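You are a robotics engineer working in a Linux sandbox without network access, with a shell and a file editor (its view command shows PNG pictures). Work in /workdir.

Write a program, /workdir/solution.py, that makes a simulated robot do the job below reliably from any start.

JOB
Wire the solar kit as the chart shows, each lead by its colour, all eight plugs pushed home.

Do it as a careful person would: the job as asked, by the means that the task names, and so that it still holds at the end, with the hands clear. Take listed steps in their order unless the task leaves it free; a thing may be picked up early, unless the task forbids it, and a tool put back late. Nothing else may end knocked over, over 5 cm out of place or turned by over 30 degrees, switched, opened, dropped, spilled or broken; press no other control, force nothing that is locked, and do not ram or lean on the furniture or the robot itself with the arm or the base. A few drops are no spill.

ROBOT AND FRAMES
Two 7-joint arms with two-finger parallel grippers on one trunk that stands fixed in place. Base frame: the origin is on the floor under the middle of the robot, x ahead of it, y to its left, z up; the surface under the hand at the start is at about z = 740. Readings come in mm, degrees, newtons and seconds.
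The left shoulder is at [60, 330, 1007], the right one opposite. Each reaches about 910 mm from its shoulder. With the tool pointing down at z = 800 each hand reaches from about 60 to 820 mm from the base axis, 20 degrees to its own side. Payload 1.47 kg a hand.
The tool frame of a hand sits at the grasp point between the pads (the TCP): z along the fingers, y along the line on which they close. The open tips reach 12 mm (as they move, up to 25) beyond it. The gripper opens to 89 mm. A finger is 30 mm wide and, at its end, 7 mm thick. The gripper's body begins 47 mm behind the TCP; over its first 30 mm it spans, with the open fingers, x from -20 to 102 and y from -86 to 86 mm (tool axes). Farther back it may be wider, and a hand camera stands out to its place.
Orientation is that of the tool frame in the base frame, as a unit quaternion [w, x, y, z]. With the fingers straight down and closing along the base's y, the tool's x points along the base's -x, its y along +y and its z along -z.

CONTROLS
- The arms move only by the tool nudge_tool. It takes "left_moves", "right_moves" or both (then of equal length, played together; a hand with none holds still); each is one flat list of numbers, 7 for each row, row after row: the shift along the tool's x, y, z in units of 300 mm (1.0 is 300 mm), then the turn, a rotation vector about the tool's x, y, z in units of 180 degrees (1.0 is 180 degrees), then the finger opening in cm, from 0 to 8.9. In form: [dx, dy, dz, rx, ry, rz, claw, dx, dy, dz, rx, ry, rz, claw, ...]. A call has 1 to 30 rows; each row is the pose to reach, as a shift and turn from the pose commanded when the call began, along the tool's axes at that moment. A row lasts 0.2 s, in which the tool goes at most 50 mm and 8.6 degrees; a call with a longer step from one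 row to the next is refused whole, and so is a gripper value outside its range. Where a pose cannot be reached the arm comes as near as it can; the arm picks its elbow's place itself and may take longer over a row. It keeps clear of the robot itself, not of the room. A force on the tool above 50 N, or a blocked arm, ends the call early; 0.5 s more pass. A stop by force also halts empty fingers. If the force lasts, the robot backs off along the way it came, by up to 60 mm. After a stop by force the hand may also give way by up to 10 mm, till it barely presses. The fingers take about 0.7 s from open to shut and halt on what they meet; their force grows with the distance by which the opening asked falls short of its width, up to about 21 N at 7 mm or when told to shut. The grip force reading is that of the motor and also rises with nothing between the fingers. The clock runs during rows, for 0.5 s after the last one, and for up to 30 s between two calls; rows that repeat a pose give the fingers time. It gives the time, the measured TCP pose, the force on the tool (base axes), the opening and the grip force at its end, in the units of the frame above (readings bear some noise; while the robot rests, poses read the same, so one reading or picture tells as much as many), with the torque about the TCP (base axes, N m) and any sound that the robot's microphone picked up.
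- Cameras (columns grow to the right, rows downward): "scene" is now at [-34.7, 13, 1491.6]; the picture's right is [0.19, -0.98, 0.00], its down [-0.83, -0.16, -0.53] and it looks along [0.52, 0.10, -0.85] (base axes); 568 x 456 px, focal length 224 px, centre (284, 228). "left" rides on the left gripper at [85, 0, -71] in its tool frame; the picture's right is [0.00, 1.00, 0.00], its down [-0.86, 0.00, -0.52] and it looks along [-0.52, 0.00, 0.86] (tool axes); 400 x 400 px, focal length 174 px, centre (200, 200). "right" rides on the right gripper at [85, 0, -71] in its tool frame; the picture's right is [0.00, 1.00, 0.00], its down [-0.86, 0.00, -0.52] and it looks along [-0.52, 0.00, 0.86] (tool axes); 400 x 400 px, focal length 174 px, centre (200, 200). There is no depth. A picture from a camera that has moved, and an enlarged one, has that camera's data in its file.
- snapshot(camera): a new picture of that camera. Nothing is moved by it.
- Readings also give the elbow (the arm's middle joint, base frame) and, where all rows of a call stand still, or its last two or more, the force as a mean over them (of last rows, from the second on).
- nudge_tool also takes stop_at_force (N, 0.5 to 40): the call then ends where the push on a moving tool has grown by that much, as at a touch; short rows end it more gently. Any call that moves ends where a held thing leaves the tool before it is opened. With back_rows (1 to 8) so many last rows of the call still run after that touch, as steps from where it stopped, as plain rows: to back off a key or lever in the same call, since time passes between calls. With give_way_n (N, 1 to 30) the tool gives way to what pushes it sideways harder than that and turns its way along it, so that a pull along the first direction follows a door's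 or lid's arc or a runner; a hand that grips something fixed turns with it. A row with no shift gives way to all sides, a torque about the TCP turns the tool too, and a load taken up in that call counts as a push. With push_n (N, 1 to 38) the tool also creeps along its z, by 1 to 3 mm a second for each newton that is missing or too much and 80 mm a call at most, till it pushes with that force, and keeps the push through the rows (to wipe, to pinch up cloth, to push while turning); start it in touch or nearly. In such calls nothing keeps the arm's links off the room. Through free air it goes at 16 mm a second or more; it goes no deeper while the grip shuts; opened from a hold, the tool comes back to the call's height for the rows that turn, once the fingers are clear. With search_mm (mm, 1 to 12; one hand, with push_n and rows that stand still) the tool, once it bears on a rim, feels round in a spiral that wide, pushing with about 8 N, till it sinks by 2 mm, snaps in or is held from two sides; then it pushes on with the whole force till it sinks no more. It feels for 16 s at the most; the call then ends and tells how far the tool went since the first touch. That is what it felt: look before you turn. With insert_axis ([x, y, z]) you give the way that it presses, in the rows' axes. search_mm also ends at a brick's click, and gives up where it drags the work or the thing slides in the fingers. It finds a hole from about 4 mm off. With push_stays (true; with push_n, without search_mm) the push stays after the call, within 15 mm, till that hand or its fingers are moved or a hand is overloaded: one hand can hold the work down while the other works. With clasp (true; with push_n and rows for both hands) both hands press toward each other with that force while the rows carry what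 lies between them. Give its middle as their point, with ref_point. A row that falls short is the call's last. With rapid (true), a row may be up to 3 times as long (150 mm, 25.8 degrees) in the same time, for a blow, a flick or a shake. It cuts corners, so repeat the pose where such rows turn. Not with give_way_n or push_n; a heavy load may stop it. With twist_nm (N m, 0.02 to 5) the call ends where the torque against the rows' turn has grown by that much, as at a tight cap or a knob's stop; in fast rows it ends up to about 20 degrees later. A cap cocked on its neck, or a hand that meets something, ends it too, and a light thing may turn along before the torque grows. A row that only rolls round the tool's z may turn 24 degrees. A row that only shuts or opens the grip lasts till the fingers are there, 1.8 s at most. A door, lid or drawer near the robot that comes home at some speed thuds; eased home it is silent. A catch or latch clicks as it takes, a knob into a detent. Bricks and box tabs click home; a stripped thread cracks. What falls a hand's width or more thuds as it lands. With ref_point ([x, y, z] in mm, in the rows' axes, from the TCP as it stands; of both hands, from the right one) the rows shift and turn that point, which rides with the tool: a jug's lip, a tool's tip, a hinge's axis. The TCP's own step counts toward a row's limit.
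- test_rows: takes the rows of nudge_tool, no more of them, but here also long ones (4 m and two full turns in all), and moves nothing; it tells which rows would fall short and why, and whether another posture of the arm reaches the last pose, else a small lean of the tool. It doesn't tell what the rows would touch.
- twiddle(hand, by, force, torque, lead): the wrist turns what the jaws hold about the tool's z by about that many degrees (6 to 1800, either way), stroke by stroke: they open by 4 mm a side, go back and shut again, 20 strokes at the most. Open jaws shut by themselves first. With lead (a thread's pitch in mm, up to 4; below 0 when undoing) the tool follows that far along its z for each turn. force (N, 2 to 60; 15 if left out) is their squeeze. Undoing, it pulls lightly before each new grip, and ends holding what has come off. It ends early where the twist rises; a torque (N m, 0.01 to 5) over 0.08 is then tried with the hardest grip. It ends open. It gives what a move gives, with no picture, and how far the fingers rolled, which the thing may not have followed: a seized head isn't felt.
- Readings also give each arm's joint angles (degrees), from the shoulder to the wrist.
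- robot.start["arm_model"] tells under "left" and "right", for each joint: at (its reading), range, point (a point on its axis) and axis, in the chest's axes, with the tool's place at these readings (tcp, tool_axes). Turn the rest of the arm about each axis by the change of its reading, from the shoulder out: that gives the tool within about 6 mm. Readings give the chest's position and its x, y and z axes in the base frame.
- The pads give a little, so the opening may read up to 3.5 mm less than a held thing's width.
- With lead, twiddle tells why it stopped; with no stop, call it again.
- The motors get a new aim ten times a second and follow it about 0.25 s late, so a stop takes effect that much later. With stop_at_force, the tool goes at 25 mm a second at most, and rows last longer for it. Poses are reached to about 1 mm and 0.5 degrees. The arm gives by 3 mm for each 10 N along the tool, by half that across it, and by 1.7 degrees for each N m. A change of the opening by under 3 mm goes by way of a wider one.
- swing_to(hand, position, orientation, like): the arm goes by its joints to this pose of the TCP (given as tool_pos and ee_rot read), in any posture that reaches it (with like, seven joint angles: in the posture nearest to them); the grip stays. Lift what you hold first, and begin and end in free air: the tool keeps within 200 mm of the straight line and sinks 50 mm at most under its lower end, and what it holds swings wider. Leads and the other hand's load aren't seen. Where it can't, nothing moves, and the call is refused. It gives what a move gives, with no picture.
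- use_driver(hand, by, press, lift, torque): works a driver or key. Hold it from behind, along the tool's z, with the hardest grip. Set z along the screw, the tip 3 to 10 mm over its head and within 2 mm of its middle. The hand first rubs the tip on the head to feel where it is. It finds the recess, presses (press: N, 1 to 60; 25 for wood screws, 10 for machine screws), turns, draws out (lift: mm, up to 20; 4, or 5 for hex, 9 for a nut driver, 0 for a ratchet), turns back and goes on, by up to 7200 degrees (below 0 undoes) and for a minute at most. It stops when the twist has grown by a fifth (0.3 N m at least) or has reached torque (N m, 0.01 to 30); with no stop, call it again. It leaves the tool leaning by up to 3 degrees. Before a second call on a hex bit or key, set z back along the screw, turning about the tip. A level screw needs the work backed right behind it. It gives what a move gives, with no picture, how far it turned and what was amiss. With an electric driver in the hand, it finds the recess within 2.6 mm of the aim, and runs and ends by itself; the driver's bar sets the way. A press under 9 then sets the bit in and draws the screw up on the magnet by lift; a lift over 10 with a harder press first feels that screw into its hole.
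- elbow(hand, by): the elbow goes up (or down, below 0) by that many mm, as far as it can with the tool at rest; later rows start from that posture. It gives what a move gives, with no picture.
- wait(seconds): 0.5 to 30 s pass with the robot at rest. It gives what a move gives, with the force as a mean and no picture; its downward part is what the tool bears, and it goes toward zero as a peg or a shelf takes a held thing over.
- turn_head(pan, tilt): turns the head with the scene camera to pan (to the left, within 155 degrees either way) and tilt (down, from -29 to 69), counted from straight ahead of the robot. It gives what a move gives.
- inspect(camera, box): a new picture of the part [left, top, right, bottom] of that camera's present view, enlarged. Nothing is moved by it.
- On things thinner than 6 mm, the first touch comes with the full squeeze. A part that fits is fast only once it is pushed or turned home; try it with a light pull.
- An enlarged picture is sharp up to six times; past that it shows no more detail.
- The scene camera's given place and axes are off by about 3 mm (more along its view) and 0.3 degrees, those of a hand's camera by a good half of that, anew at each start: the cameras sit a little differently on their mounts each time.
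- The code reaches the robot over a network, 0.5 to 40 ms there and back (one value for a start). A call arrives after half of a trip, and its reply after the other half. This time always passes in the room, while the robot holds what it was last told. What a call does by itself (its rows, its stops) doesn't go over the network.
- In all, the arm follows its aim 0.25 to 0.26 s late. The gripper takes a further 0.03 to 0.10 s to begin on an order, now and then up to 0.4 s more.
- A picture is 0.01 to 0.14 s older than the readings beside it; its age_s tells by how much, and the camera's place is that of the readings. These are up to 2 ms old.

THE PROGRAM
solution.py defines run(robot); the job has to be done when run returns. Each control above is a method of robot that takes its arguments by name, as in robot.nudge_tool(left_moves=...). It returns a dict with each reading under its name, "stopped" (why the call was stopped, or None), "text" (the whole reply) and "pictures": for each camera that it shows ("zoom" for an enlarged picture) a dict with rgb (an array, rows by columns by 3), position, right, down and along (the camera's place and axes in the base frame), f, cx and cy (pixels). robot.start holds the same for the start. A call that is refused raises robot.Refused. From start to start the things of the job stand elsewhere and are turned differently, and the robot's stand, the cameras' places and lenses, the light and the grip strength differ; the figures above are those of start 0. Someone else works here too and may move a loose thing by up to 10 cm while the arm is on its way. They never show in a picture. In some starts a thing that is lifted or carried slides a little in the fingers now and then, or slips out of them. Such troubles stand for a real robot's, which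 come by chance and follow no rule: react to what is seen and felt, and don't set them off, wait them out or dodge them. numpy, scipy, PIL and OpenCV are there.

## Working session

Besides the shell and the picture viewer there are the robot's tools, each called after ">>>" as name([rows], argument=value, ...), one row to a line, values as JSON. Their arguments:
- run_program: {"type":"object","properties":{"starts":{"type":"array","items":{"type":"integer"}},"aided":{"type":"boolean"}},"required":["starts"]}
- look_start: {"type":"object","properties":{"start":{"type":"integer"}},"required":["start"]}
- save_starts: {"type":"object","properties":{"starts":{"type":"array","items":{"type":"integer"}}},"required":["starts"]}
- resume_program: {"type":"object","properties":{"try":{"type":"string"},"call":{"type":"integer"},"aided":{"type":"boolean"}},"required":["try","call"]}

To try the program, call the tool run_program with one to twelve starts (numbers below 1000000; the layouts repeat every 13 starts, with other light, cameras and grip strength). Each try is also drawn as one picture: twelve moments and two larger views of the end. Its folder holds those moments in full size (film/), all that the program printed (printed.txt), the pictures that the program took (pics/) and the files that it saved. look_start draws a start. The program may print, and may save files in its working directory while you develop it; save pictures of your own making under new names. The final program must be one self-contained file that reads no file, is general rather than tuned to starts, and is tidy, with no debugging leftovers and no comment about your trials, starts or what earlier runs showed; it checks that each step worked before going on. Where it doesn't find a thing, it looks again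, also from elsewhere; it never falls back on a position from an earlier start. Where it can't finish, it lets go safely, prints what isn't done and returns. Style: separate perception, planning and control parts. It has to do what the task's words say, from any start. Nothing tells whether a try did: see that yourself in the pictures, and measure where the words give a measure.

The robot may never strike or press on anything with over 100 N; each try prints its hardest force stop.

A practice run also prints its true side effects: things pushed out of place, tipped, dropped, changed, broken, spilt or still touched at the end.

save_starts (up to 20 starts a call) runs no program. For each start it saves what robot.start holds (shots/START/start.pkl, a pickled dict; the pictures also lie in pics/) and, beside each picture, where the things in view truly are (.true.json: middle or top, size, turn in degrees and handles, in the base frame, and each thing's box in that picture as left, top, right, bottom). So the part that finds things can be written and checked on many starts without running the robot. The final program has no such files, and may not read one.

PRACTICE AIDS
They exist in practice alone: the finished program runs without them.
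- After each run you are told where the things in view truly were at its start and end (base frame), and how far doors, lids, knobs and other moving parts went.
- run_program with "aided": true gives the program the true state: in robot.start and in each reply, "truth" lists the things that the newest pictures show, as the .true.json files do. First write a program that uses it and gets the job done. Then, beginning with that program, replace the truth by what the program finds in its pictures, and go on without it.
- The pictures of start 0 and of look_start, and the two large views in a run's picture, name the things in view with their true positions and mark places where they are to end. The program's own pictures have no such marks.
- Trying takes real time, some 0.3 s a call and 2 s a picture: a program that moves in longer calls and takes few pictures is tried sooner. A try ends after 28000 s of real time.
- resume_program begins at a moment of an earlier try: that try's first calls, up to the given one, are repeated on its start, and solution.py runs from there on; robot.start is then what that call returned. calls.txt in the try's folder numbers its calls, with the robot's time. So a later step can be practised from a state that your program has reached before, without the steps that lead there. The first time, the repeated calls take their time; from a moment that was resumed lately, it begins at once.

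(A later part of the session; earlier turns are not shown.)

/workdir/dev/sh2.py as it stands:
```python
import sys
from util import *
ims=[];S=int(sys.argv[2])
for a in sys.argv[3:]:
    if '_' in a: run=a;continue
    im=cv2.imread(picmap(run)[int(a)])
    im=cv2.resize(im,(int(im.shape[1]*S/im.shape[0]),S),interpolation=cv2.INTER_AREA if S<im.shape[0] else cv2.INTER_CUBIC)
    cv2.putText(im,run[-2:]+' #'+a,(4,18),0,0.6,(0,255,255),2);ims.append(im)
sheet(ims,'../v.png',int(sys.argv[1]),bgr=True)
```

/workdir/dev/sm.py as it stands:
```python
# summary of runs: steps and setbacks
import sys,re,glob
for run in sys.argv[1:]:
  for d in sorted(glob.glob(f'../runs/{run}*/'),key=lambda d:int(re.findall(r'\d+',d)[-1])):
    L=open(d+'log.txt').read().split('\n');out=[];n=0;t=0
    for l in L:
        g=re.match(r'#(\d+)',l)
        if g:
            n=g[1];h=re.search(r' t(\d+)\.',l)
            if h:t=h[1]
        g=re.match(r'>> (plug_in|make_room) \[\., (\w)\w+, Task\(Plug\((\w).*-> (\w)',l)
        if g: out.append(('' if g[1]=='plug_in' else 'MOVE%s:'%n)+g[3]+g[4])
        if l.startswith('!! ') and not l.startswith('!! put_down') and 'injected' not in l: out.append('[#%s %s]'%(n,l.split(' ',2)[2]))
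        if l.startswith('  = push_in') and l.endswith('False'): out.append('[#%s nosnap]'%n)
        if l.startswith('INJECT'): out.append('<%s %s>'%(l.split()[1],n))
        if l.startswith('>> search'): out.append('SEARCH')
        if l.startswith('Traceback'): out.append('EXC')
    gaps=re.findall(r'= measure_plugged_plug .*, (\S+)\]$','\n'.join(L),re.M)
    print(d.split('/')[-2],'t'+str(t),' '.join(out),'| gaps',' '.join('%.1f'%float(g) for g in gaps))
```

>>> run_program(starts=[551915,257167,672882,82397,123556,160516,623239,98963,864768,365959,64022,146586])

```text
start 551915: the program ran to its end; ended at 446 s after 371 calls; force stops 0; side effects: none; picture: runs/021_start551915/film.png
truly, at the start (base frame, mm): red lead middle [266.0, 344.0, 742.0]; red plug middle [397.0, 364.0, 746.0], turned -103.0 degrees; red plug middle [374.0, 267.0, 746.0], turned -103.0 degrees; white lead middle [345.0, 42.0, 742.0]; white plug middle [427.0, 60.0, 746.0], turned -66.0 degrees; white plug middle [468.0, -31.0, 746.0], turned -66.0 degrees; blue lead middle [247.0, 101.0, 742.0]; blue plug middle [379.0, 110.0, 746.0], turned -109.0 degrees; blue plug middle [347.0, 15.0, 746.0], turned -109.0 degrees; orange lead middle [304.0, -126.0, 742.0]; orange plug middle [433.0, -156.0, 746.0], turned -125.0 degrees; orange plug middle [375.0, -238.0, 746.0], turned -125.0 degrees
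truly, at the end (base frame, mm): red lead middle [407.0, 243.0, 760.0]; red plug middle [524.0, 330.0, 782.0], turned -91.0 degrees; red plug middle [524.0, 160.0, 782.0], turned -90.0 degrees; white lead middle [431.0, -6.0, 761.0]; white plug middle [524.0, 110.0, 782.0], turned -90.0 degrees; white plug middle [524.0, -160.0, 782.0], turned -90.0 degrees; blue lead middle [424.0, -85.0, 767.0]; blue plug middle [524.0, 60.0, 782.0], turned -90.0 degrees; blue plug middle [524.0, -230.0, 782.0], turned -90.0 degrees; orange lead middle [426.0, -95.0, 763.0]; orange plug middle [524.0, 10.0, 782.0], turned -88.0 degrees; orange plug middle [524.0, -89.0, 782.0], turned -91.0 degrees; lantern cell middle [333.0, -530.0, 769.0], turned -90.0 degrees; lantern cell middle [333.0, -575.0, 769.0], turned -90.0 degrees; lamp tower middle [463.0, -540.0, 760.0], turned -90.0 degrees; lantern cell middle [333.0, -620.0, 769.0], turned -90.0 degrees
All eight plugs are home.
clock 445.6

start 257167: the program ran to its end; ended at 512 s after 418 calls; force stops 0; side effects: none; picture: runs/021_start257167/film.png
truly, at the start (base frame, mm): red lead middle [418.0, 349.0, 743.0]; red plug middle [519.0, 437.0, 746.0], turned -69.0 degrees; red plug middle [547.0, 347.0, 746.0], turned -70.0 degrees; white lead middle [466.0, 269.0, 743.0]; white plug middle [598.0, 280.0, 746.0], turned -108.0 degrees; white plug middle [568.0, 184.0, 746.0], turned -108.0 degrees; blue lead middle [452.0, -17.0, 742.0]; blue plug middle [576.0, 27.0, 746.0], turned -92.0 degrees; blue plug middle [572.0, -72.0, 746.0], turned -92.0 degrees; orange lead middle [378.0, -79.0, 743.0]; orange plug middle [498.0, -23.0, 746.0], turned -87.0 degrees; orange plug middle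 [503.0, -122.0, 746.0], turned -87.0 degrees
truly, at the end (base frame, mm): red lead middle [507.0, 295.0, 760.0]; red plug middle [624.0, 380.0, 782.0], turned -90.0 degrees; red plug middle [624.0, 210.0, 782.0], turned -90.0 degrees; white lead middle [520.0, 26.0, 763.0]; white plug middle [624.0, 160.0, 782.0], turned -89.0 degrees; white plug middle [624.0, -110.0, 782.0], turned -90.0 degrees; blue lead middle [525.0, -35.0, 763.0]; blue plug middle [624.0, 110.0, 782.0], turned -90.0 degrees; blue plug middle [624.0, -180.0, 782.0], turned -90.0 degrees; orange lead middle [505.0, 15.0, 757.0]; orange plug middle [624.0, 60.0, 782.0], turned -91.0 degrees; orange plug middle [624.0, -40.0, 782.0], turned -91.0 degrees; lantern cell middle [433.0, -480.0, 769.0], turned -90.0 degrees; lantern cell middle [433.0, -525.0, 769.0], turned -90.0 degrees; lantern cell middle [433.0, -570.0, 769.0], turned -90.0 degrees; lamp tower middle [563.0, -490.0, 760.0], turned -90.0 degrees
Setback: the right hand stopped: out of reach.
Setback: the fingers closed to 6.4 mm.
Setback: there is no room for the hand at the white plug.
Setback: there is no room for the hand at the white plug.
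All eight plugs are home.
clock 511.9

start 672882: the program ran to its end; ended at 492 s after 402 calls; force stops 0; side effects: none; picture: runs/021_start672882/film.png
truly, at the start (base frame, mm): red lead middle [374.0, 370.0, 742.0]; red plug middle [501.0, 409.0, 746.0], turned -95.0 degrees; red plug middle [492.0, 309.0, 746.0], turned -95.0 degrees; white lead middle [280.0, 58.0, 742.0]; white plug middle [411.0, 80.0, 746.0], turned -103.0 degrees; white plug middle [388.0, -17.0, 746.0], turned -103.0 degrees; blue lead middle [279.0, 108.0, 743.0]; blue plug middle [409.0, 131.0, 746.0], turned -102.0 degrees; blue plug middle [388.0, 33.0, 746.0], turned -103.0 degrees; orange lead middle [263.0, -103.0, 742.0]; orange plug middle [395.0, -118.0, 746.0], turned -119.0 degrees; orange plug middle [346.0, -206.0, 746.0], turned -119.0 degrees
truly, at the end (base frame, mm): red lead middle [407.0, 245.0, 760.0]; red plug middle [523.0, 331.0, 783.0], turned -93.0 degrees; red plug middle [524.0, 160.0, 782.0], turned -90.0 degrees; white lead middle [421.0, -22.0, 760.0]; white plug middle [524.0, 110.0, 782.0], turned -90.0 degrees; white plug middle [524.0, -160.0, 782.0], turned -91.0 degrees; blue lead middle [425.0, -85.0, 764.0]; blue plug middle [524.0, 60.0, 782.0], turned -90.0 degrees; blue plug middle [524.0, -230.0, 782.0], turned -90.0 degrees; orange lead middle [405.0, -44.0, 757.0]; orange plug middle [524.0, 10.0, 782.0], turned -90.0 degrees; orange plug middle [524.0, -90.0, 782.0], turned -90.0 degrees; lantern cell middle [333.0, -530.0, 769.0], turned -90.0 degrees; lantern cell middle [333.0, -575.0, 769.0], turned -90.0 degrees; lamp tower middle [463.0, -540.0, 760.0], turned -90.0 degrees; lantern cell middle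 [333.0, -620.0, 769.0], turned -90.0 degrees
Setback: the right hand stopped: the force on the tool changed by as much as was asked.
All eight plugs are home.
clock 492.3

start 82397: the program ran to its end; ended at 470 s after 387 calls; force stops 0; side effects: none; picture: runs/021_start82397/film.png
truly, at the start (base frame, mm): red lead middle [283.0, 289.0, 742.0]; red plug middle [387.0, 371.0, 746.0], turned -74.0 degrees; red plug middle [415.0, 275.0, 746.0], turned -74.0 degrees; white lead middle [283.0, 37.0, 743.0]; white plug middle [413.0, 69.0, 746.0], turned -91.0 degrees; white plug middle [395.0, -31.0, 746.0], turned -97.0 degrees; blue lead middle [283.0, 50.0, 744.0]; blue plug middle [404.0, 117.0, 746.0], turned -83.0 degrees; blue plug middle [402.0, 22.0, 746.0], turned -82.0 degrees; orange lead middle [279.0, -291.0, 742.0]; orange plug middle [349.0, -178.0, 746.0], turned -54.0 degrees; orange plug middle [408.0, -260.0, 746.0], turned -54.0 degrees
truly, at the end (base frame, mm): red lead middle [407.0, 242.0, 760.0]; red plug middle [524.0, 330.0, 782.0], turned -90.0 degrees; red plug middle [524.0, 160.0, 782.0], turned -90.0 degrees; white lead middle [421.0, -25.0, 759.0]; white plug middle [524.0, 110.0, 782.0], turned -90.0 degrees; white plug middle [524.0, -160.0, 781.0], turned -91.0 degrees; blue lead middle [426.0, -86.0, 759.0]; blue plug middle [524.0, 60.0, 782.0], turned -89.0 degrees; blue plug middle [524.0, -230.0, 782.0], turned -90.0 degrees; orange lead middle [404.0, -34.0, 760.0]; orange plug middle [524.0, 10.0, 782.0], turned -90.0 degrees; orange plug middle [524.0, -90.0, 782.0], turned -90.0 degrees; lantern cell middle [333.0, -530.0, 769.0], turned -90.0 degrees; lantern cell middle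 [333.0, -575.0, 769.0], turned -90.0 degrees; lamp tower middle [463.0, -540.0, 760.0], turned -90.0 degrees; lantern cell middle [333.0, -620.0, 769.0], turned -90.0 degrees
All eight plugs are home.
clock 469.5

start 123556: the program ran to its end; ended at 477 s after 390 calls; force stops 0; side effects: none; picture: runs/021_start123556/film.png
truly, at the start (base frame, mm): red lead middle [316.0, 223.0, 742.0]; red plug middle [453.0, 227.0, 746.0], turned -110.0 degrees; red plug middle [404.0, 122.0, 746.0], turned -111.0 degrees; white lead middle [363.0, 113.0, 743.0]; white plug middle [488.0, 160.0, 746.0], turned -93.0 degrees; white plug middle [484.0, 60.0, 746.0], turned -91.0 degrees; blue lead middle [275.0, 4.0, 743.0]; blue plug middle [339.0, 119.0, 746.0], turned -46.0 degrees; blue plug middle [401.0, 42.0, 746.0], turned -52.0 degrees; orange lead middle [331.0, -176.0, 742.0]; orange plug middle [450.0, -119.0, 746.0], turned -87.0 degrees; orange plug middle [456.0, -219.0, 746.0], turned -87.0 degrees
truly, at the end (base frame, mm): red lead middle [407.0, 248.0, 760.0]; red plug middle [524.0, 330.0, 782.0], turned -90.0 degrees; red plug middle [524.0, 160.0, 782.0], turned -90.0 degrees; white lead middle [458.0, 3.0, 770.0]; white plug middle [524.0, 110.0, 782.0], turned -89.0 degrees; white plug middle [524.0, -160.0, 782.0], turned -90.0 degrees; blue lead middle [434.0, -98.0, 767.0]; blue plug middle [524.0, 60.0, 782.0], turned -90.0 degrees; blue plug middle [524.0, -230.0, 782.0], turned -89.0 degrees; orange lead middle [405.0, -42.0, 757.0]; orange plug middle [524.0, 10.0, 782.0], turned -90.0 degrees; orange plug middle [524.0, -90.0, 782.0], turned -90.0 degrees; lantern cell middle [333.0, -530.0, 769.0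], turned -90.0 degrees; lantern cell middle [333.0, -575.0, 769.0], turned -90.0 degrees; lamp tower middle [463.0, -540.0, 760.0], turned -90.0 degrees; lantern cell middle [333.0, -620.0, 769.0], turned -90.0 degrees
All eight plugs are home.
clock 476.6

start 160516: the program ran to its end; ended at 469 s after 380 calls; force stops 0; side effects: none; picture: runs/021_start160516/film.png
truly, at the start (base frame, mm): red lead middle [365.0, 356.0, 742.0]; red plug middle [481.0, 419.0, 746.0], turned -84.0 degrees; red plug middle [492.0, 320.0, 746.0], turned -84.0 degrees; white lead middle [358.0, 186.0, 742.0]; white plug middle [490.0, 187.0, 746.0], turned -112.0 degrees; white plug middle [453.0, 94.0, 746.0], turned -112.0 degrees; blue lead middle [330.0, -36.0, 742.0]; blue plug middle [448.0, 24.0, 746.0], turned -85.0 degrees; blue plug middle [457.0, -76.0, 746.0], turned -85.0 degrees; orange lead middle [287.0, -175.0, 742.0]; orange plug middle [418.0, -154.0, 746.0], turned -103.0 degrees; orange plug middle [395.0, -252.0, 746.0], turned -103.0 degrees
truly, at the end (base frame, mm): red lead middle [407.0, 242.0, 760.0]; red plug middle [524.0, 330.0, 782.0], turned -90.0 degrees; red plug middle [524.0, 160.0, 782.0], turned -90.0 degrees; white lead middle [420.0, -25.0, 764.0]; white plug middle [524.0, 110.0, 782.0], turned -90.0 degrees; white plug middle [524.0, -160.0, 782.0], turned -90.0 degrees; blue lead middle [426.0, -84.0, 759.0]; blue plug middle [524.0, 60.0, 782.0], turned -90.0 degrees; blue plug middle [524.0, -230.0, 782.0], turned -90.0 degrees; orange lead middle [404.0, -33.0, 759.0]; orange plug middle [524.0, 10.0, 782.0], turned -90.0 degrees; orange plug middle [524.0, -90.0, 783.0], turned -91.0 degrees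; lantern cell middle [333.0, -530.0, 769.0], turned -90.0 degrees; lantern cell middle [333.0, -575.0, 769.0], turned -90.0 degrees; lamp tower middle [463.0, -540.0, 760.0], turned -90.0 degrees; lantern cell middle [333.0, -620.0, 769.0], turned -90.0 degrees
All eight plugs are home.
clock 469.0

start 623239: the program ran to its end; ended at 483 s after 406 calls; force stops 0; side effects: none; picture: runs/021_start623239/film.png
truly, at the start (base frame, mm): red lead middle [335.0, 267.0, 743.0]; red plug middle [468.0, 301.0, 746.0], turned -93.0 degrees; red plug middle [445.0, 200.0, 746.0], turned -96.0 degrees; white lead middle [302.0, 180.0, 742.0]; white plug middle [414.0, 253.0, 746.0], turned -80.0 degrees; white plug middle [432.0, 154.0, 746.0], turned -80.0 degrees; blue lead middle [266.0, 24.0, 742.0]; blue plug middle [390.0, 72.0, 746.0], turned -91.0 degrees; blue plug middle [388.0, -28.0, 746.0], turned -91.0 degrees; orange lead middle [274.0, -153.0, 742.0]; orange plug middle [401.0, -117.0, 746.0], turned -96.0 degrees; orange plug middle [390.0, -216.0, 746.0], turned -96.0 degrees
truly, at the end (base frame, mm): red lead middle [412.0, 275.0, 760.0]; red plug middle [524.0, 380.0, 782.0], turned -89.0 degrees; red plug middle [524.0, 210.0, 782.0], turned -90.0 degrees; white lead middle [420.0, 24.0, 765.0]; white plug middle [524.0, 160.0, 783.0], turned -90.0 degrees; white plug middle [524.0, -110.0, 782.0], turned -90.0 degrees; blue lead middle [426.0, -35.0, 760.0]; blue plug middle [524.0, 110.0, 782.0], turned -90.0 degrees; blue plug middle [524.0, -180.0, 782.0], turned -90.0 degrees; orange lead middle [404.0, 12.0, 759.0]; orange plug middle [524.0, 60.0, 782.0], turned -90.0 degrees; orange plug middle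 [523.0, -40.0, 783.0], turned -90.0 degrees; lantern cell middle [333.0, -480.0, 769.0], turned -90.0 degrees; lantern cell middle [333.0, -525.0, 769.0], turned -90.0 degrees; lantern cell middle [333.0, -570.0, 769.0], turned -90.0 degrees; lamp tower middle [463.0, -490.0, 760.0], turned -90.0 degrees
All eight plugs are home.
clock 482.6

start 98963: the program ran to its end; ended at 445 s after 371 calls; force stops 0; side effects: none; picture: runs/021_start98963/film.png
truly, at the start (base frame, mm): red lead middle [456.0, 180.0, 742.0]; red plug middle [572.0, 245.0, 746.0], turned -83.0 degrees; red plug middle [584.0, 145.0, 746.0], turned -83.0 degrees; white lead middle [450.0, 58.0, 742.0]; white plug middle [581.0, 77.0, 746.0], turned -104.0 degrees; white plug middle [557.0, -20.0, 746.0], turned -104.0 degrees; blue lead middle [451.0, -10.0, 743.0]; blue plug middle [577.0, 30.0, 746.0], turned -94.0 degrees; blue plug middle [570.0, -69.0, 746.0], turned -94.0 degrees; orange lead middle [372.0, -130.0, 742.0]; orange plug middle [504.0, -119.0, 746.0], turned -108.0 degrees; orange plug middle [474.0, -215.0, 746.0], turned -108.0 degrees
truly, at the end (base frame, mm): red lead middle [507.0, 242.0, 760.0]; red plug middle [624.0, 330.0, 782.0], turned -90.0 degrees; red plug middle [624.0, 160.0, 782.0], turned -90.0 degrees; white lead middle [521.0, -27.0, 761.0]; white plug middle [624.0, 110.0, 782.0], turned -90.0 degrees; white plug middle [624.0, -160.0, 783.0], turned -90.0 degrees; blue lead middle [526.0, -88.0, 761.0]; blue plug middle [624.0, 60.0, 782.0], turned -90.0 degrees; blue plug middle [624.0, -230.0, 782.0], turned -90.0 degrees; orange lead middle [505.0, -50.0, 759.0]; orange plug middle [624.0, 10.0, 782.0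], turned -90.0 degrees; orange plug middle [624.0, -90.0, 782.0], turned -90.0 degrees; lantern cell middle [433.0, -530.0, 769.0], turned -90.0 degrees; lantern cell middle [433.0, -575.0, 769.0], turned -90.0 degrees; lantern cell middle [433.0, -620.0, 769.0], turned -90.0 degrees; lamp tower middle [563.0, -540.0, 760.0], turned -90.0 degrees
All eight plugs are home.
clock 444.9

start 864768: the program ran to its end; ended at 756 s after 600 calls; force stops 0; side effects: none; picture: runs/021_start864768/film.png
truly, at the start (base frame, mm): red lead middle [261.0, 261.0, 743.0]; red plug middle [388.0, 315.0, 746.0], turned -88.0 degrees; red plug middle [378.0, 217.0, 746.0], turned -89.0 degrees; white lead middle [348.0, 70.0, 742.0]; white plug middle [430.0, 175.0, 746.0], turned -60.0 degrees; white plug middle [479.0, 87.0, 746.0], turned -60.0 degrees; blue lead middle [274.0, 145.0, 744.0]; blue plug middle [405.0, 124.0, 746.0], turned -120.0 degrees; blue plug middle [353.0, 39.0, 746.0], turned -122.0 degrees; orange lead middle [263.0, -132.0, 742.0]; orange plug middle [378.0, -66.0, 746.0], turned -82.0 degrees; orange plug middle [391.0, -165.0, 746.0], turned -82.0 degrees
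truly, at the end (base frame, mm): red lead middle [443.0, 204.0, 764.0]; red plug middle [524.0, 330.0, 782.0], turned -90.0 degrees; red plug middle [523.0, 159.0, 781.0], turned -83.0 degrees; white lead middle [420.0, -27.0, 762.0]; white plug middle [524.0, 110.0, 782.0], turned -89.0 degrees; white plug middle [524.0, -160.0, 782.0], turned -90.0 degrees; blue lead middle [475.0, -38.0, 775.0]; blue plug middle [524.0, 60.0, 782.0], turned -91.0 degrees; blue plug middle [523.0, -228.0, 782.0], turned -96.0 degrees; orange lead middle [405.0, -35.0, 756.0]; orange plug middle [524.0, 10.0, 782.0], turned -90.0 degrees; orange plug middle [524.0, -90.0, 782.0], turned -90.0 degrees; lantern cell middle [333.0, -530.0, 769.0], turned -90.0 degrees; lantern cell middle [333.0, -575.0, 769.0], turned -90.0 degrees; lamp tower middle [463.0, -540.0, 760.0], turned -90.0 degrees; lantern cell middle [333.0, -620.0, 769.0], turned -90.0 degrees
Setback: the left hand stopped: out of reach.
Setback: the right hand stopped: the force on the tool changed by as much as was asked.
Setback: the left hand stopped: the held thing left the tool.
All eight plugs are home.
clock 756.1

start 365959: the program ran to its end; ended at 436 s after 357 calls; force stops 0; side effects: none; picture: runs/021_start365959/film.png
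truly, at the start (base frame, mm): red lead middle [314.0, 326.0, 742.0]; red plug middle [426.0, 397.0, 746.0], turned -80.0 degrees; red plug middle [444.0, 298.0, 746.0], turned -80.0 degrees; white lead middle [337.0, 201.0, 742.0]; white plug middle [464.0, 239.0, 746.0], turned -95.0 degrees; white plug middle [454.0, 140.0, 746.0], turned -95.0 degrees; blue lead middle [367.0, 30.0, 742.0]; blue plug middle [492.0, 75.0, 746.0], turned -92.0 degrees; blue plug middle [488.0, -25.0, 746.0], turned -92.0 degrees; orange lead middle [281.0, -275.0, 742.0]; orange plug middle [367.0, -174.0, 746.0], turned -63.0 degrees; orange plug middle [413.0, -264.0, 746.0], turned -63.0 degrees
truly, at the end (base frame, mm): red lead middle [407.0, 243.0, 760.0]; red plug middle [524.0, 330.0, 782.0], turned -90.0 degrees; red plug middle [524.0, 160.0, 782.0], turned -90.0 degrees; white lead middle [420.0, -24.0, 763.0]; white plug middle [524.0, 110.0, 782.0], turned -90.0 degrees; white plug middle [524.0, -160.0, 782.0], turned -90.0 degrees; blue lead middle [426.0, -84.0, 759.0]; blue plug middle [524.0, 60.0, 782.0], turned -90.0 degrees; blue plug middle [524.0, -230.0, 782.0], turned -91.0 degrees; orange lead middle [404.0, -34.0, 758.0]; orange plug middle [524.0, 10.0, 782.0], turned -90.0 degrees; orange plug middle [524.0, -90.0, 782.0], turned -90.0 degrees; lantern cell middle [333.0, -530.0, 769.0], turned -90.0 degrees; lantern cell middle [333.0, -575.0, 769.0], turned -90.0 degrees; lamp tower middle [463.0, -540.0, 760.0], turned -90.0 degrees; lantern cell middle [333.0, -620.0, 769.0], turned -90.0 degrees
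All eight plugs are home.
clock 435.7

start 64022: the program ran to its end; ended at 459 s after 373 calls; force stops 0; side effects: none; picture: runs/021_start64022/film.png
truly, at the start (base frame, mm): red lead middle [277.0, 341.0, 742.0]; red plug middle [407.0, 319.0, 746.0], turned -122.0 degrees; red plug middle [355.0, 234.0, 746.0], turned -122.0 degrees; white lead middle [361.0, 52.0, 742.0]; white plug middle [490.0, 75.0, 746.0], turned -100.0 degrees; white plug middle [471.0, -23.0, 746.0], turned -98.0 degrees; blue lead middle [294.0, 52.0, 743.0]; blue plug middle [380.0, 139.0, 746.0], turned -67.0 degrees; blue plug middle [432.0, 62.0, 746.0], turned -75.0 degrees; orange lead middle [326.0, -198.0, 742.0]; orange plug middle [452.0, -158.0, 746.0], turned -95.0 degrees; orange plug middle [444.0, -258.0, 746.0], turned -95.0 degrees
truly, at the end (base frame, mm): red lead middle [407.0, 249.0, 760.0]; red plug middle [524.0, 330.0, 782.0], turned -90.0 degrees; red plug middle [524.0, 160.0, 782.0], turned -91.0 degrees; white lead middle [421.0, -23.0, 761.0]; white plug middle [524.0, 110.0, 783.0], turned -90.0 degrees; white plug middle [524.0, -160.0, 782.0], turned -91.0 degrees; blue lead middle [425.0, -85.0, 764.0]; blue plug middle [523.0, 60.0, 783.0], turned -90.0 degrees; blue plug middle [524.0, -230.0, 782.0], turned -90.0 degrees; orange lead middle [404.0, -39.0, 758.0]; orange plug middle [524.0, 10.0, 782.0], turned -90.0 degrees; orange plug middle [524.0, -90.0, 782.0], turned -90.0 degrees; lantern cell middle [333.0, -530.0, 769.0], turned -90.0 degrees; lantern cell middle [333.0, -575.0, 769.0], turned -90.0 degrees; lamp tower middle [463.0, -540.0, 760.0], turned -90.0 degrees; lantern cell middle [333.0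, -620.0, 769.0], turned -90.0 degrees
All eight plugs are home.
clock 458.6

start 146586: the program ran to its end; ended at 436 s after 367 calls; force stops 0; side effects: none; picture: runs/021_start146586/film.png
truly, at the start (base frame, mm): red lead middle [247.0, 267.0, 742.0]; red plug middle [377.0, 243.0, 746.0], turned -123.0 degrees; red plug middle [323.0, 159.0, 746.0], turned -123.0 degrees; white lead middle [338.0, -4.0, 743.0]; white plug middle [458.0, 49.0, 746.0], turned -86.0 degrees; white plug middle [464.0, -51.0, 746.0], turned -87.0 degrees; blue lead middle [328.0, -67.0, 742.0]; blue plug middle [446.0, -12.0, 746.0], turned -85.0 degrees; blue plug middle [454.0, -112.0, 746.0], turned -85.0 degrees; orange lead middle [343.0, -199.0, 742.0]; orange plug middle [473.0, -176.0, 746.0], turned -102.0 degrees; orange plug middle [452.0, -274.0, 746.0], turned -102.0 degrees
truly, at the end (base frame, mm): red lead middle [407.0, 241.0, 761.0]; red plug middle [524.0, 330.0, 782.0], turned -90.0 degrees; red plug middle [523.0, 160.0, 783.0], turned -91.0 degrees; white lead middle [421.0, -24.0, 760.0]; white plug middle [524.0, 110.0, 782.0], turned -90.0 degrees; white plug middle [524.0, -160.0, 782.0], turned -90.0 degrees; blue lead middle [426.0, -83.0, 760.0]; blue plug middle [524.0, 60.0, 782.0], turned -90.0 degrees; blue plug middle [523.0, -230.0, 783.0], turned -91.0 degrees; orange lead middle [404.0, -44.0, 759.0]; orange plug middle [524.0, 10.0, 782.0], turned -90.0 degrees; orange plug middle [524.0, -90.0, 782.0], turned -91.0 degrees; lantern cell middle [333.0, -530.0, 769.0], turned -90.0 degrees; lantern cell middle [333.0, -575.0, 769.0], turned -90.0 degrees; lamp tower middle [463.0, -540.0, 760.0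], turned -90.0 degrees; lantern cell middle [333.0, -620.0, 769.0], turned -90.0 degrees
All eight plugs are home.
clock 436.3
```

```bash
cd /workdir/dev; python sm.py 021 2>&1 | cut -c1-260 | head -80; grep -h "seen_by\|align" ../runs/021_start*/log.txt | head -30 | cut -c1-200
```

```text
021_start64022 t457 o3 oA bC w1 b2 wB rP rS | gaps 0.2 -0.1 -0.4 -0.1 -0.2 -0.3 0.2 -0.2
021_start82397 t468 bC wB MOVE117:b2 b2 w1 rS rP o3 oA | gaps 0.1 -0.1 -0.4 -0.2 -0.3 -0.2 0.4 -0.2
021_start98963 t443 rS rP b2 o3 bC oA wB MOVE303:w1 w1 | gaps 0.0 -0.2 -0.4 -0.4 -0.4 -0.3 0.3 -0.3
021_start123556 t475 o3 oA bC w1 wB rP rS MOVE307:b2 MOVE322:b2 b2 | gaps 0.1 -0.1 -0.3 -0.3 -0.2 -0.3 0.0 -0.1
021_start146586 t435 w1 b2 o3 bC oA wB rS rP | gaps 0.0 0.0 -0.3 -0.3 -0.4 -0.2 0.2 -0.2
021_start160516 t468 b2 o3 bC oA wB MOVE236:w1 w1 rS rP | gaps 0.2 0.0 -0.3 -0.2 -0.3 -0.2 -0.0 -0.3
021_start257167 t510 o3 bC oA wB [#162 the right hand stopped: out of reach] MOVE168:b2 [#176 the fingers closed to 6.4 mm] b2 rS rP wB w1 [#337 there is no room for the hand at the white plug] w1 [#346 there is no room for the hand at the white plug] MOVE352:
021_start365959 t434 b2 bC o3 oA wB w1 rS rP | gaps 0.1 0.0 -0.3 -0.3 -0.2 -0.1 0.0 -0.2
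021_start551915 t444 w1 o3 oA wB b2 bC rS rP | gaps 0.0 -0.2 -0.4 -0.3 -0.1 -0.1 0.3 -0.3
021_start623239 t481 rP rS b2 o3 bC oA wB MOVE317:w1 w1 [#385 nosnap] | gaps 0.1 1.2 -0.2 -0.5 -0.2 -0.1 -0.1 -0.1 -0.2
021_start672882 t491 o3 oA rS rP MOVE190:bC [#201 the right hand stopped: the force on the tool changed by as much as was asked] w1 wB b2 MOVE316:bC bC [#381 nosnap] | gaps 0.6 0.8 0.2 -0.2 -0.1 -0.3 -0.2 0.2 -0.3
021_start864768 t755 o3 oA bC b2 rP MOVE232:rS [#243 the left hand stopped: out of reach] MOVE250:wB MOVE265:rS wB w1 MOVE354:rP rP MOVE407:rS [#418 the right hand stopped: the force on the tool changed by as much as was asked] MOVE424:rP MOVE440:b2 b2 rP rS [
```

View /workdir/runs/021_start864768/film.png

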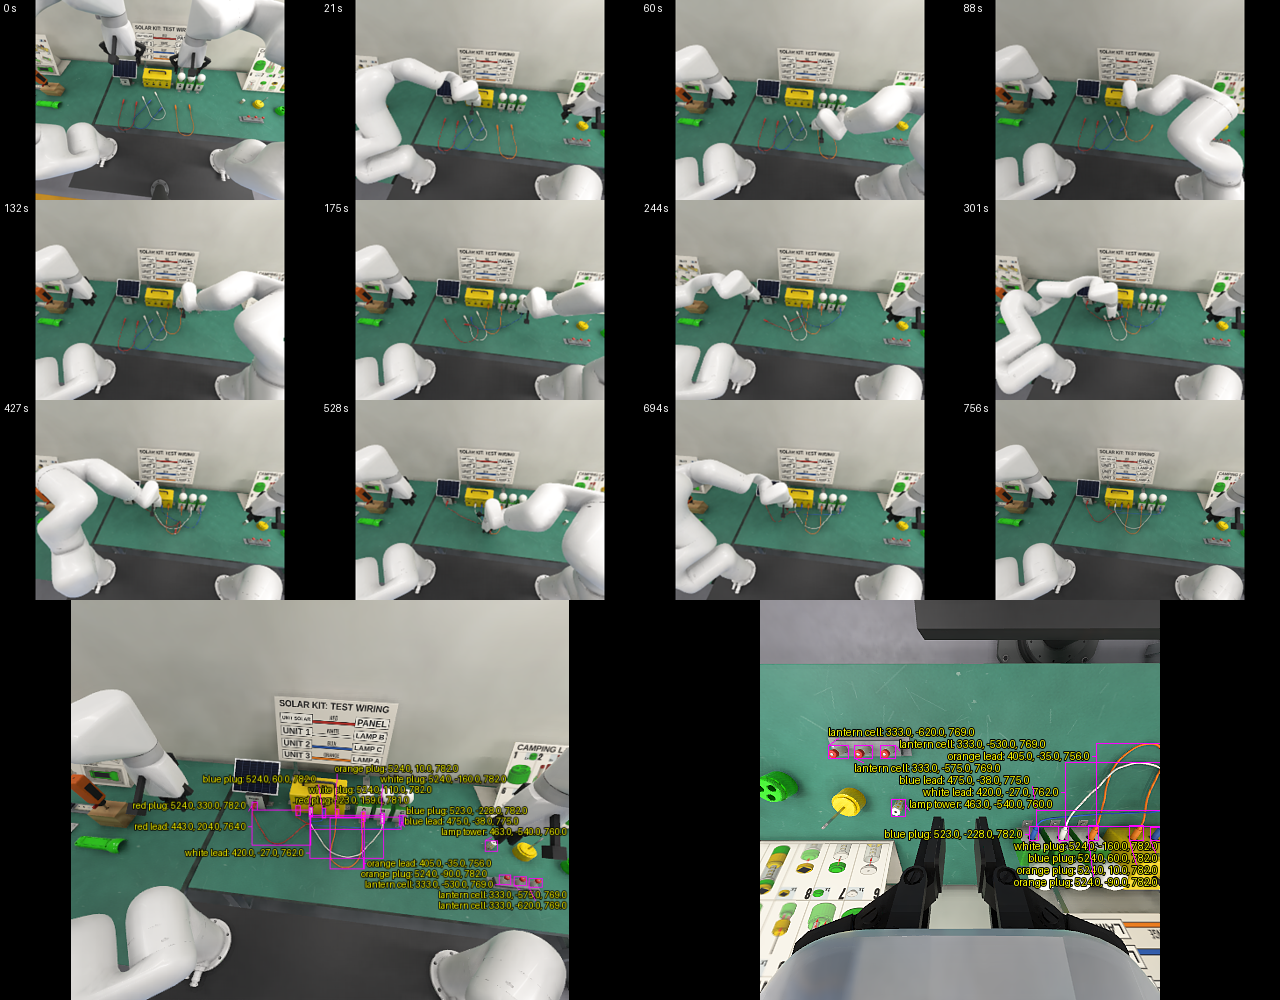

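```bash
cd /workdir/dev; python sm.py 021 2>&1 | grep -E "864768|257167"; cat lg.sh; ./lg.sh 021_start864768 500 600 200 | tail -70; ls ../runs/021_start864768/pics | tail -30
```

```text
021_start257167 t510 o3 bC oA wB [#162 the right hand stopped: out of reach] MOVE168:b2 [#176 the fingers closed to 6.4 mm] b2 rS rP wB w1 [#337 there is no room for the hand at the white plug] w1 [#346 there is no room for the hand at the white plug] MOVE352:w1 w1 | gaps 0.1 -0.1 -0.1 -0.3 -0.2 -0.1 -0.0 -0.2
021_start864768 t755 o3 oA bC b2 rP MOVE232:rS [#243 the left hand stopped: out of reach] MOVE250:wB MOVE265:rS wB w1 MOVE354:rP rP MOVE407:rS [#418 the right hand stopped: the force on the tool changed by as much as was asked] MOVE424:rP MOVE440:b2 b2 rP rS [#555 the left hand stopped: the held thing left the tool] [#555 the left hand stopped: the held thing left the tool] | gaps 0.1 6.5 0.5 -0.3 -0.3 -0.2 -0.2 0.2 0.5
#!/bin/bash
# lg.sh run from to : compact log between call numbers
awk -v a=$2 -v b=$3 '/^#/{n=substr($1,2)+0} n>=a&&n<=b' /workdir/runs/$1/log.txt | grep -v "^      truth\|fit_plug\|triangulate_socket \[\[\.\]" | sed 's/ J \[[^]]*\]//; s/Plug//g; s/  */ /g; s/\[\., \.\], \.//; s/\[\.\], \.//' | cut -c1-${4:-200}
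#553 nudge l t705.3 n2 [507.4 159.6 807.2] F [-8.2 -0.2 -0.1] w 10.4 23.8 
#554 nudge l t706.2 n2 [507.8 159.4 806.6] F [-9.8 -1.9 0.9] w 10.4 24.5 
#555 nudge l t707.5 n2 [515.2 161.1 811. ] F [-1.5 0.1 1.5] w 0.1 19.4 stopped in row 2 (left hand): the held thing left the tool; the commanded pose is now the measured one ['stopped in row 2 (left h
!! push_in the left hand stopped: the held thing left the tool
>> put_down [., left, Pose([414.5 273.1 769.1])]
!! plug_in the left hand stopped: the held thing left the tool
#556 nudge l t708.6 n2 [515.3 161.1 811.1] F [-0.7 -1. 0.1] w 21.7 0.1 
#557 nudge l t711.2 n10 [ 332.8 431.1 1021.8] F [ 0.3 -0.3 -0.4] w 21.7 0.0 
>> work [.]
#558 inspect scene
#559 inspect scene
#560 inspect scene
 filled PANEL SOLAR 1 2 3 A B C
>> secure [., left, Socket(PANEL [537.7 333.3 779. ] {'left': array([538.5, 334. , 778.5])})]
#561 nudge l t714.1 n10 [480.3 333.5 834.7] F [ 0. -0.3 -0.2] w 21.7 0.2 
#562 inspect left
 = measure_plugged_plug [(red [522.5 334. 778.5] yaw 0.1 pitch -0.0), .] -> [(red [524. 334. 778.5] yaw 0.6 pitch 0.0), 0.084]
>> secure [., left, Socket(SOLAR [538. 162.3 778.9] {'left': array([538.1, 164.1, 778.5])})]
#563 nudge l t716.3 n8 [481.8 162.2 837.6] F [-0.2 0.5 -0.8] w 21.7 0.1 
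#564 inspect left
 = measure_plugged_plug [(red [522.1 164.1 778.5] yaw 0.1 pitch -0.0), .] -> [(red [517.2 161.8 779.1] yaw 5.2 pitch 0.0), 6.511]
#565 nudge l t717.4 n2 [482.8 153.3 807.4] F [-0.2 0.1 -0.2] w 21.7 0.0 
#566 nudge l t718.6 n1 [482.3 155.2 791.3] F [ 0.8 -0.5 0.4] w 21.7 0.0 
#567 nudge l t719.5 n2 [483.3 155.4 787.9] F [-0.1 0. -1. ] w 21.7 0.1 
#568 nudge l t720.5 n2 [481.8 154.4 786.9] F [ 0.2 -0.5 0.8] w 21.7 0.0 
#569 nudge l t721.4 n2 [483.3 154.5 788.7] F [ 0.3 0.5 -0.3] w 21.7 0.1 
#570 nudge l t722.5 n2 [482.9 153.6 788.9] F [-1.7 -2.3 -0.3] w 6.9 23.8 
#571 nudge l t723.3 n1 [482.3 157.6 788.8] F [-2. -1.1 0.6] w 6.9 24.2 
#572 nudge l t724.2 n2 [482.3 157.6 788.8] F [-4.1 -0.9 1.5] w 6.9 24.5 
#573 nudge l t725.1 n2 [482.4 157.9 788.7] F [-4.4 -0.9 0. ] w 6.9 23.7 
#574 nudge l t726.1 n2 [482.5 158. 788.8] F [-8.2 -1.6 1.5] w 6.9 23.1 
#575 nudge l t727.0 n2 [482.7 158.1 789. ] F [-9.2 -1.8 -0.8] w 6.9 23.8 
#576 nudge l t728.0 n2 [483.2 158.3 789. ] F [-11.3 -2.4 -0.1] w 6.9 23.7 
#577 nudge l t728.9 n2 [483.6 158.4 789.3] F [-12. -2.5 -0.8] w 6.9 23.7 
#578 nudge l t729.8 n2 [487.3 158.9 790.5] F [-9.3 -2.3 -0.8] w 6.9 23.5 ['heard: snap']
#579 nudge l t730.8 n2 [487.3 158.9 790.4] F [-12.5 -0.2 1.1] w 6.9 23.8 
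#580 nudge l t731.7 n2 [487.3 158.9 790.5] F [-14.4 -1.5 1. ] w 6.9 23.7 
 = push_in [left, (red [-30.8 5.3 19. ] yaw 179.6 pitch 16.0), [539.6 163.9 779.1], [ 1. 0. -0.]] -> True
#581 nudge l t733.0 n4 [487.3 158.9 790.3] F [-0.9 -0.5 2.7] w 6.9 23.6 
#582 nudge l t734.2 n2 [487.4 158.9 790.3] F [ 0.1 0.1 -0.2] w 21.9 0.0 
#583 nudge l t735.9 n6 [480.7 161.3 836.2] F [-0.3 0.1 0.4] w 21.9 0.0 
#584 inspect left
 = measure_plugged_plug [(red [522.1 164.1 778.5] yaw 0.1 pitch -0.0), .] -> [(red [523.1 163.4 778.7] yaw 2.5 pitch 0.0), 0.472]
>> secure [., left, Socket(1 [538.1 111.9 778.9] {'left': array([538.1, 114.1, 778.7]), 'right': array([538.1, 109.8, 781.3])})]
#585 nudge l t737.8 n6 [481.6 109.3 833.6] F [ 0.2 -0.3 0.2] w 21.9 0.1 
#586 inspect left
 = measure_plugged_plug [(white [522.1 114. 778.7] yaw 0.1 pitch -0.0), .] -> [(white [523.9 113.9 779. ] yaw 1.1 pitch 0.0), -0.282]
>> secure [., left, Socket(2 [538.2 61.8 778.9] {'left': array([538.3, 64. , 778.6])})]
#587 nudge l t739.6 n6 [485.1 60. 836.3] F [ 0.4 -0.1 -0.1] w 21.9 0.1 
#588 inspect left
 = measure_plugged_plug [(blue [522.3 64. 778.6] yaw 0.1 pitch -0.0), .] -> [(blue [524.1 64.1 778.5] yaw -0.5 pitch 0.0), -0.312]
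#589 nudge l t742.6 n11 [ 329.6 428.6 1017.7] F [ 0.1 -0.3 0.6] w 21.9 0.1 
#590 swing l t743.6 n0 [ 330. 430.3 1020.1] F [ 0. -0.8 0.5] w 21.9 0.0 
>> secure [., right, Socket(3 [538.3 11.5 778.9] {'right': array([538.1, 9.7, 781.1])})]
#591 nudge r t747.1 n15 [483.9 11.2 840.8] F [ 0.2 0.7 -0.6] w 21.6 0.0 
#592 inspect right
 = measure_plugged_plug [(orange [522.1 9.7 781.1] yaw 0.1 pitch -0.0), .] -> [(orange [523.9 9.8 781. ] yaw -0.0 pitch 0.0), -0.226]
>> secure [., right, Socket(A [538.4 -88.9 778.8] {'right': array([538.4, -90.1, 780.9])})]
#593 nudge r t749.2 n7 [484.4 -87.8 836.9] F [-0.3 0.2 -0.4] w 21.6 0.1 
#594 inspect right
 = measure_plugged_plug [(orange [522.4 -90.1 780.9] yaw 0.1 pitch -0.0), .] -> [(orange [524.1 -90. 781. ] yaw -0.1 pitch 0.0), -0.179]
>> secure [., right, Socket(B [ 538.6 -159.1 778.8] {'right': array([ 538.3, -160.3, 780.9])})]
#595 nudge r t751.0 n6 [ 484.5 -159. 835.7] F [ 1. 0.1 -0.1] w 21.6 0.1 
#596 inspect right
 = measure_plugged_plug [(white [ 522.3 -160.3 780.9] yaw 0.1 pitch -0.0), .] -> [(white [ 523.6 -160.1 780.9] yaw -0.1 pitch 0.0), 0.154]
>> secure [., right, Socket(C [ 538.7 -229.3 778.8] {'right': array([ 538.4, -230.2, 780.7])})]
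#597 nudge r t752.9 n6 [ 484.3 -231. 837.4] F [ 0. -0.5 -0.5] w 21.6 0.0 
#598 inspect right
 = measure_plugged_plug [(blue [ 522.4 -230.2 780.7] yaw 0.1 pitch -0.0), .] -> [(blue [ 523.5 -228.2 780.6] yaw -5.9 pitch 0.0), 0.494]
#599 nudge r t755.1 n8 [ 330.4 -399.7 1016.9] F [-0.5 0.8 -0.5] w 21.6 0.0 
581_zoom.json
581_zoom.png
583_zoom.json
583_zoom.png
590_zoom.json
590_zoom.png
606_zoom.json
606_zoom.png
607_zoom.json
607_zoom.png
608_zoom.json
608_zoom.png
610_zoom.json
610_zoom.png
612_zoom.json
612_zoom.png
633_zoom.json
633_zoom.png
635_zoom.json
635_zoom.png
637_zoom.json
637_zoom.png
641_zoom.json
641_zoom.png
643_zoom.json
643_zoom.png
645_zoom.json
645_zoom.png
647_zoom.json
647_zoom.png
```

```bash
cd /workdir/dev; sed -n 330,720p p3_control.py
```

```text
        """An empty socket's mouth as this hand's camera sees it, from two or more sides."""
        views = []
        for left, height in ((50, 65), (-50, 65), (20, 90), (-25, 50)):
            if hand.side in socket.seen_by:
                break
            hand.move(socket_viewpoint(socket, self.kit, left, height), rest=STEADYING_ROWS)
            views.append(hand.look(socket.position, 40))
            mouth = triangulate_socket(views, socket.position, self.kit.inward)
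            if mouth is not None:
                socket.seen_by[hand.side] = mouth
        if hand.side not in socket.seen_by:
            raise Setback(f"socket {socket.label} isn't seen clearly")
        return socket.seen_by[hand.side]

    def look_closely(self, hand, guess, viewpoint):
        """A hand's view of a lying plug, and the plug as it is seen there."""
        hand.move(hand.goal.toward(viewpoint, 0.6).moved(15 * UP), viewpoint, rest=STEADYING_ROWS)
        view = hand.look(guess.centre, 55)
        for plug in Bench([view], guess.centre, self.kit.inward, (130, 130)).plugs(guess.colour):
            if plug.is_near(guess, 25):
                self.close_sightings = [plug]
                return view, plug
        self.phantoms.append(guess)
        raise Setback(f"the {guess.colour} plug isn't where it was")

    def look_into(self, hand, socket):
        """The plug in a socket, and how far it is from home."""
        seated = socket.seated_plug(self.kit.inward, hand.side)
        for left in (0, 30, -30):
            pose = socket_viewpoint(socket, self.kit, left, 40)
            rise = max(0, pose.position[2] - hand.goal.position[2])
            hand.move(hand.goal.moved(rise * UP), pose, rest=STEADYING_ROWS)
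            found = measure_plugged_plug(seated, hand.look(seated.centre, 32))
            if found:
                return found
        raise Setback(f"the plug in socket {socket.label} isn't seen clearly")

    # ---- Plugging in ----

    def pick_up(self, hand, guess):
        """Measures a lying plug from two viewpoints and grips it; returns it in the tool frame."""
        first, found = self.look_closely(hand, guess, hover_pose(grasp_pose(guess), self.kit))
        plug = measure_lying_plug(found, [first]) if found.axis @ guess.axis > 0.9 else None
        if plug is None:
            raise Setback(f"the {guess.colour} plug doesn't lie as it seemed to")
        hand.move(grasp_pose(plug).moved(20 * UP), speed=CARRY_SPEED, rest=STEADYING_ROWS)
        second = hand.look(plug.centre, 32)
        plug = measure_lying_plug(found, [first, second])
        if plug is None:
            raise Setback(f"the {guess.colour} plug has moved")
        if is_overlaid(second, plug) or not has_room(grasp_pose(plug), self.kit, margin=4):
            raise Setback(f"there is no room for the hand at the {guess.colour} plug")
        hand.lower(grasp_pose(plug))
        hand.grip(*PLUG_WIDTHS)
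        return hand.pose.take(plug)

    def put_down(self, hand, pose):
        """Lays down the plug that the hand may hold, in this pose of the hand."""
        if hand.width < PLUG_RADIUS:
            return
        retreat = max(0, 75 - self.kit.distance(hand.goal.position))
        clear = hand.goal.moved(-retreat * self.kit.inward)
        rise = min(CARRY_HEIGHT, 15 + np.hypot(*(pose.position - clear.position)[:2]))
        high = Pose(at_height(clear.position, pose.position[2] + rise), clear.rotation)
        hand.move(clear, high, pose.moved(rise * UP), pose.moved(15 * UP), speed=CARRY_SPEED)
        with suppress(Setback):
            hand.move(pose.moved(2 * UP), touch=3)

    def feed(self, hand, held, socket):
        """Measures the plug held before a socket and pushes it in; True if it has snapped."""
        inward, mouth = self.kit.inward, socket.seen_by[hand.side]
        expected = hand.pose.carry(held)
        seen = measure_held_plug(expected, hand.look(expected.centre, 30))
        if seen is None or abs(seen.at(PLUG_TIP) - expected.at(PLUG_TIP))[2] > MOST_SLIDE:
            raise Setback(f"the {held.colour} plug has slid in the fingers")
        held = hand.pose.take(seen)
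        hand.skew = held.centre[1]
        aim = aiming_pose(held, mouth - 3 * inward, inward)
        hand.move(aim, speed=40, rest=1)
        hand.settle(aim)
        snapped = push_in(hand, held, mouth, inward)
        hand.relax()
        if not snapped and not pin_is_caught(hand, inward):
            del socket.seen_by[hand.side]
            raise Setback(f"the {held.colour} plug missed socket {socket.label}")
        return snapped

    def plug_in(self, hand, task):
        """Takes a plug to its socket and pushes it home."""
        self.tried.append(task.plug)
        self.shifted[task.socket] = 0
        mouth = self.locate(hand, task.socket)
        held = self.pick_up(hand, task.plug)
        # If its cable catches on the way, the plug goes back to where it lay.
        refuge = hand.goal
        try:
            hand.move(*carry_route(hand.goal, held, mouth, self.kit), speed=CARRY_SPEED,
                      rest=STEADYING_ROWS, touch=CABLE_PULL)
            refuge = grasp_pose(free_spot(self.bench, task, self.kit, mouth))
            snapped = self.feed(hand, held, task.socket)
        except Setback:
            self.put_down(hand, refuge)
            raise
        hand.set_fingers(OPEN)
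        if not snapped:
            self.secure(hand, task.socket)

    def grip_plugged(self, hand, plug, ahead):
        """Grips a plug in a socket, this far ahead of its sleeve; returns it in the tool frame."""
        pose = sleeve_pose(plug).moved(ahead * plug.axis - hand.skew * self.kit.left)
        hand.move(pose.moved(20 * UP), speed=CARRY_SPEED)
        hand.lower(pose)
        hand.grip(1, PLUG_WIDTHS[1])
        return hand.pose.take(plug)

    def push_from_behind(self, hand, plug, gap):
        """Straightens a plug that sits short of home, and pushes against its shoulder."""
        held, tip, inward = self.grip_plugged(hand, plug, 0), plug.at(PLUG_TIP), self.kit.inward
        hand.move(aiming_pose(held, tip, inward), speed=20)
        push_in(hand, held, tip + (gap - PIN_LENGTH) * inward, inward, slide=7)
        hand.relax()
        hand.set_fingers(OPEN)

    def secure(self, hand, socket):
        """Sees that a plug is home. One that won't go home is pulled out, to be plugged in anew."""
        plug, gap = self.look_into(hand, socket)
        for limit in (GOOD_GAP, MOST_GAP):
            if gap > limit:
                self.push_from_behind(hand, plug, gap)
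                plug, gap = self.look_into(hand, socket)
        if gap > MOST_GAP:
            self.grip_plugged(hand, plug, 20)
            task = Task(plug, socket, self.kit.other_socket(socket).seated_plug(self.kit.inward))
            self.put_down(hand, grasp_pose(free_spot(self.bench, task, self.kit, socket.position)))
            raise Setback(f"the plug wouldn't go home in socket {socket.label}")
        socket.checked = True

    # ---- Making room ----

    def make_room(self, hand, task):
        """Lifts a plug onto a clear spot or, if it can't be got at, drags it there by its cable."""
        self.shifted[task.socket] += 1
        _, plug = self.look_closely(hand, task.plug, overview_pose(task.plug, self.kit))
        for shift in shifts(self.bench, replace(task, plug=plug), self.kit, self.pinched):
            approach = [shift.grip.moved(70 * UP), shift.grip.moved(20 * UP)]
            if hand.can_follow([*approach, shift.grip, *shift.route]):
                self.pinched.append(shift.grip.position)
                hand.move(*approach)
                hand.lower(shift.grip)
                hand.grip(*shift.widths)
                hand.move(*shift.route, touch=CABLE_PULL)
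                hand.set_fingers(OPEN)
                return
        raise Setback(f"the {hand.side} hand can't get at the {plug.colour} plug")

    # ---- Choosing the next step ----

    def next_step(self, tasks):
        """The hand, the step and the task to go on with; what hasn't helped before comes later."""
        kit, options = self.kit, []
        for task, cost in zip(tasks, order_costs(self.bench, tasks, kit)):
            fits = has_room(grasp_pose(task.plug), kit)
            free = fits and lies_free(self.bench, task.plug)
            if fits:
                tries = sum(task.plug.is_near(plug, 8) for plug in self.tried)
                options.append((cost + (0 if free else 2) + tries, self.plug_in, task,
                                hands_for(task.socket.position, kit), plugging_route(task, kit)))
            tries = self.shifted[task.socket]
            options.append((cost + (1.5 if free else 0.3) + 0.7 * tries, self.make_room, task,
                            hands_for(task.plug.centre, kit)[::-1 if tries % 2 else 1],
                            [overview_pose(task.plug, kit)]))
        for _, step, task, sides, route in sorted(options, key=lambda option: option[0]):
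            for side in sides:
                if self.hands[side].can_follow(route):
                    return self.hands[side], step, task
        raise Setback("no loose plug can be reached")

    def work(self):
        """Looks at the bench and deals with one plug, or checks them all when none is left."""
        self.survey()
        if all(socket.filled for socket in self.kit.sockets):
            for socket in self.unfinished():
                side = next(iter(socket.seen_by), hands_for(socket.position, self.kit)[0])
                self.use(self.hands[side], self.secure, socket)
            return
        tasks = self.tasks() or self.search()
        if not tasks:
            raise Setback("no loose plug is seen")
        hand, step, task = self.next_step(tasks)
        for socket in self.kit.sockets:
            socket.checked = False
        self.use(hand, step, task)

    def use(self, hand, step, subject):
        """Attempts a step with one hand, the other out of its way; after a setback it lets go."""
        self.park(but=hand)
        hand.opening = OPEN
        worked = attempt(step, hand, subject)
        if not worked and hand.width < OPEN - 2:
            hand.set_fingers(OPEN)
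        return worked

    def unfinished(self):
        return [socket for socket in self.kit.sockets if not (socket.filled and socket.checked)]


def attempt(step, *arguments):
    """Does a step; False, with the reason printed, if it didn't work out."""
    try:
        step(*arguments)
    except Setback as setback:
        print(f"Setback: {setback}.")
        return False
    return True


def run(robot):
    wiring = Wiring(robot)
    attempt(wiring.park)
    if not attempt(wiring.study_kit):
        print("Not done: nothing is wired.")
        return
    attempt(wiring.align_cameras)
    attempt(wiring.park)
    for _ in range(MOST_ROUNDS):
        attempt(wiring.work)
        attempt(wiring.park)
        if not wiring.unfinished():
            print("All eight plugs are home.")
            return
    for socket in wiring.unfinished():
        fault = "isn't known to be home" if socket.filled else "is missing"
        print(f"Not done: the {socket.colour} plug in socket {socket.label} {fault}.")
```

```bash
cd /workdir/dev; python sh2.py 3 520 021_start864768 606 607 608 610 637 647; ./lg.sh 021_start864768 110 260 170 | grep -E "^>>|^!!|filled|pop|stopped" 
```

```text
>> work [.]
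 filled 3 A
>> plug_in [., right, Task((blue [350.2 39.9 746. ] yaw -30.0 pitch 0.0) -> C)]
>> work [.]
 filled 3 A C
>> plug_in [., left, Task((blue [424.1 126.1 746. ] yaw 22.5 pitch 0.0) -> 2)]
>> work [.]
 filled 2 3 A C
>> plug_in [., left, Task((red [383.7 308. 746. ] yaw 67.5 pitch 0.0) -> PANEL)]
>> work [.]
 filled PANEL 2 3 A C
>> make_room [., left, Task((red [414.1 120.1 746. ] yaw 127.5 pitch 0.0) -> SOLAR)]
!! make_room the left hand stopped: out of reach
>> work [.]
 filled PANEL 2 3 A C
>> make_room [., left, Task((white [476.1 88.2 746. ] yaw 30.0 pitch 0.0) -> B)]Traceback (most recent call last):
  File "/workdir/dev/sh2.py", line 6, in <module>
    im=cv2.imread(picmap(run)[int(a)])
                  ~~~~~~~~~~~^^^^^^^^
KeyError: 606
```

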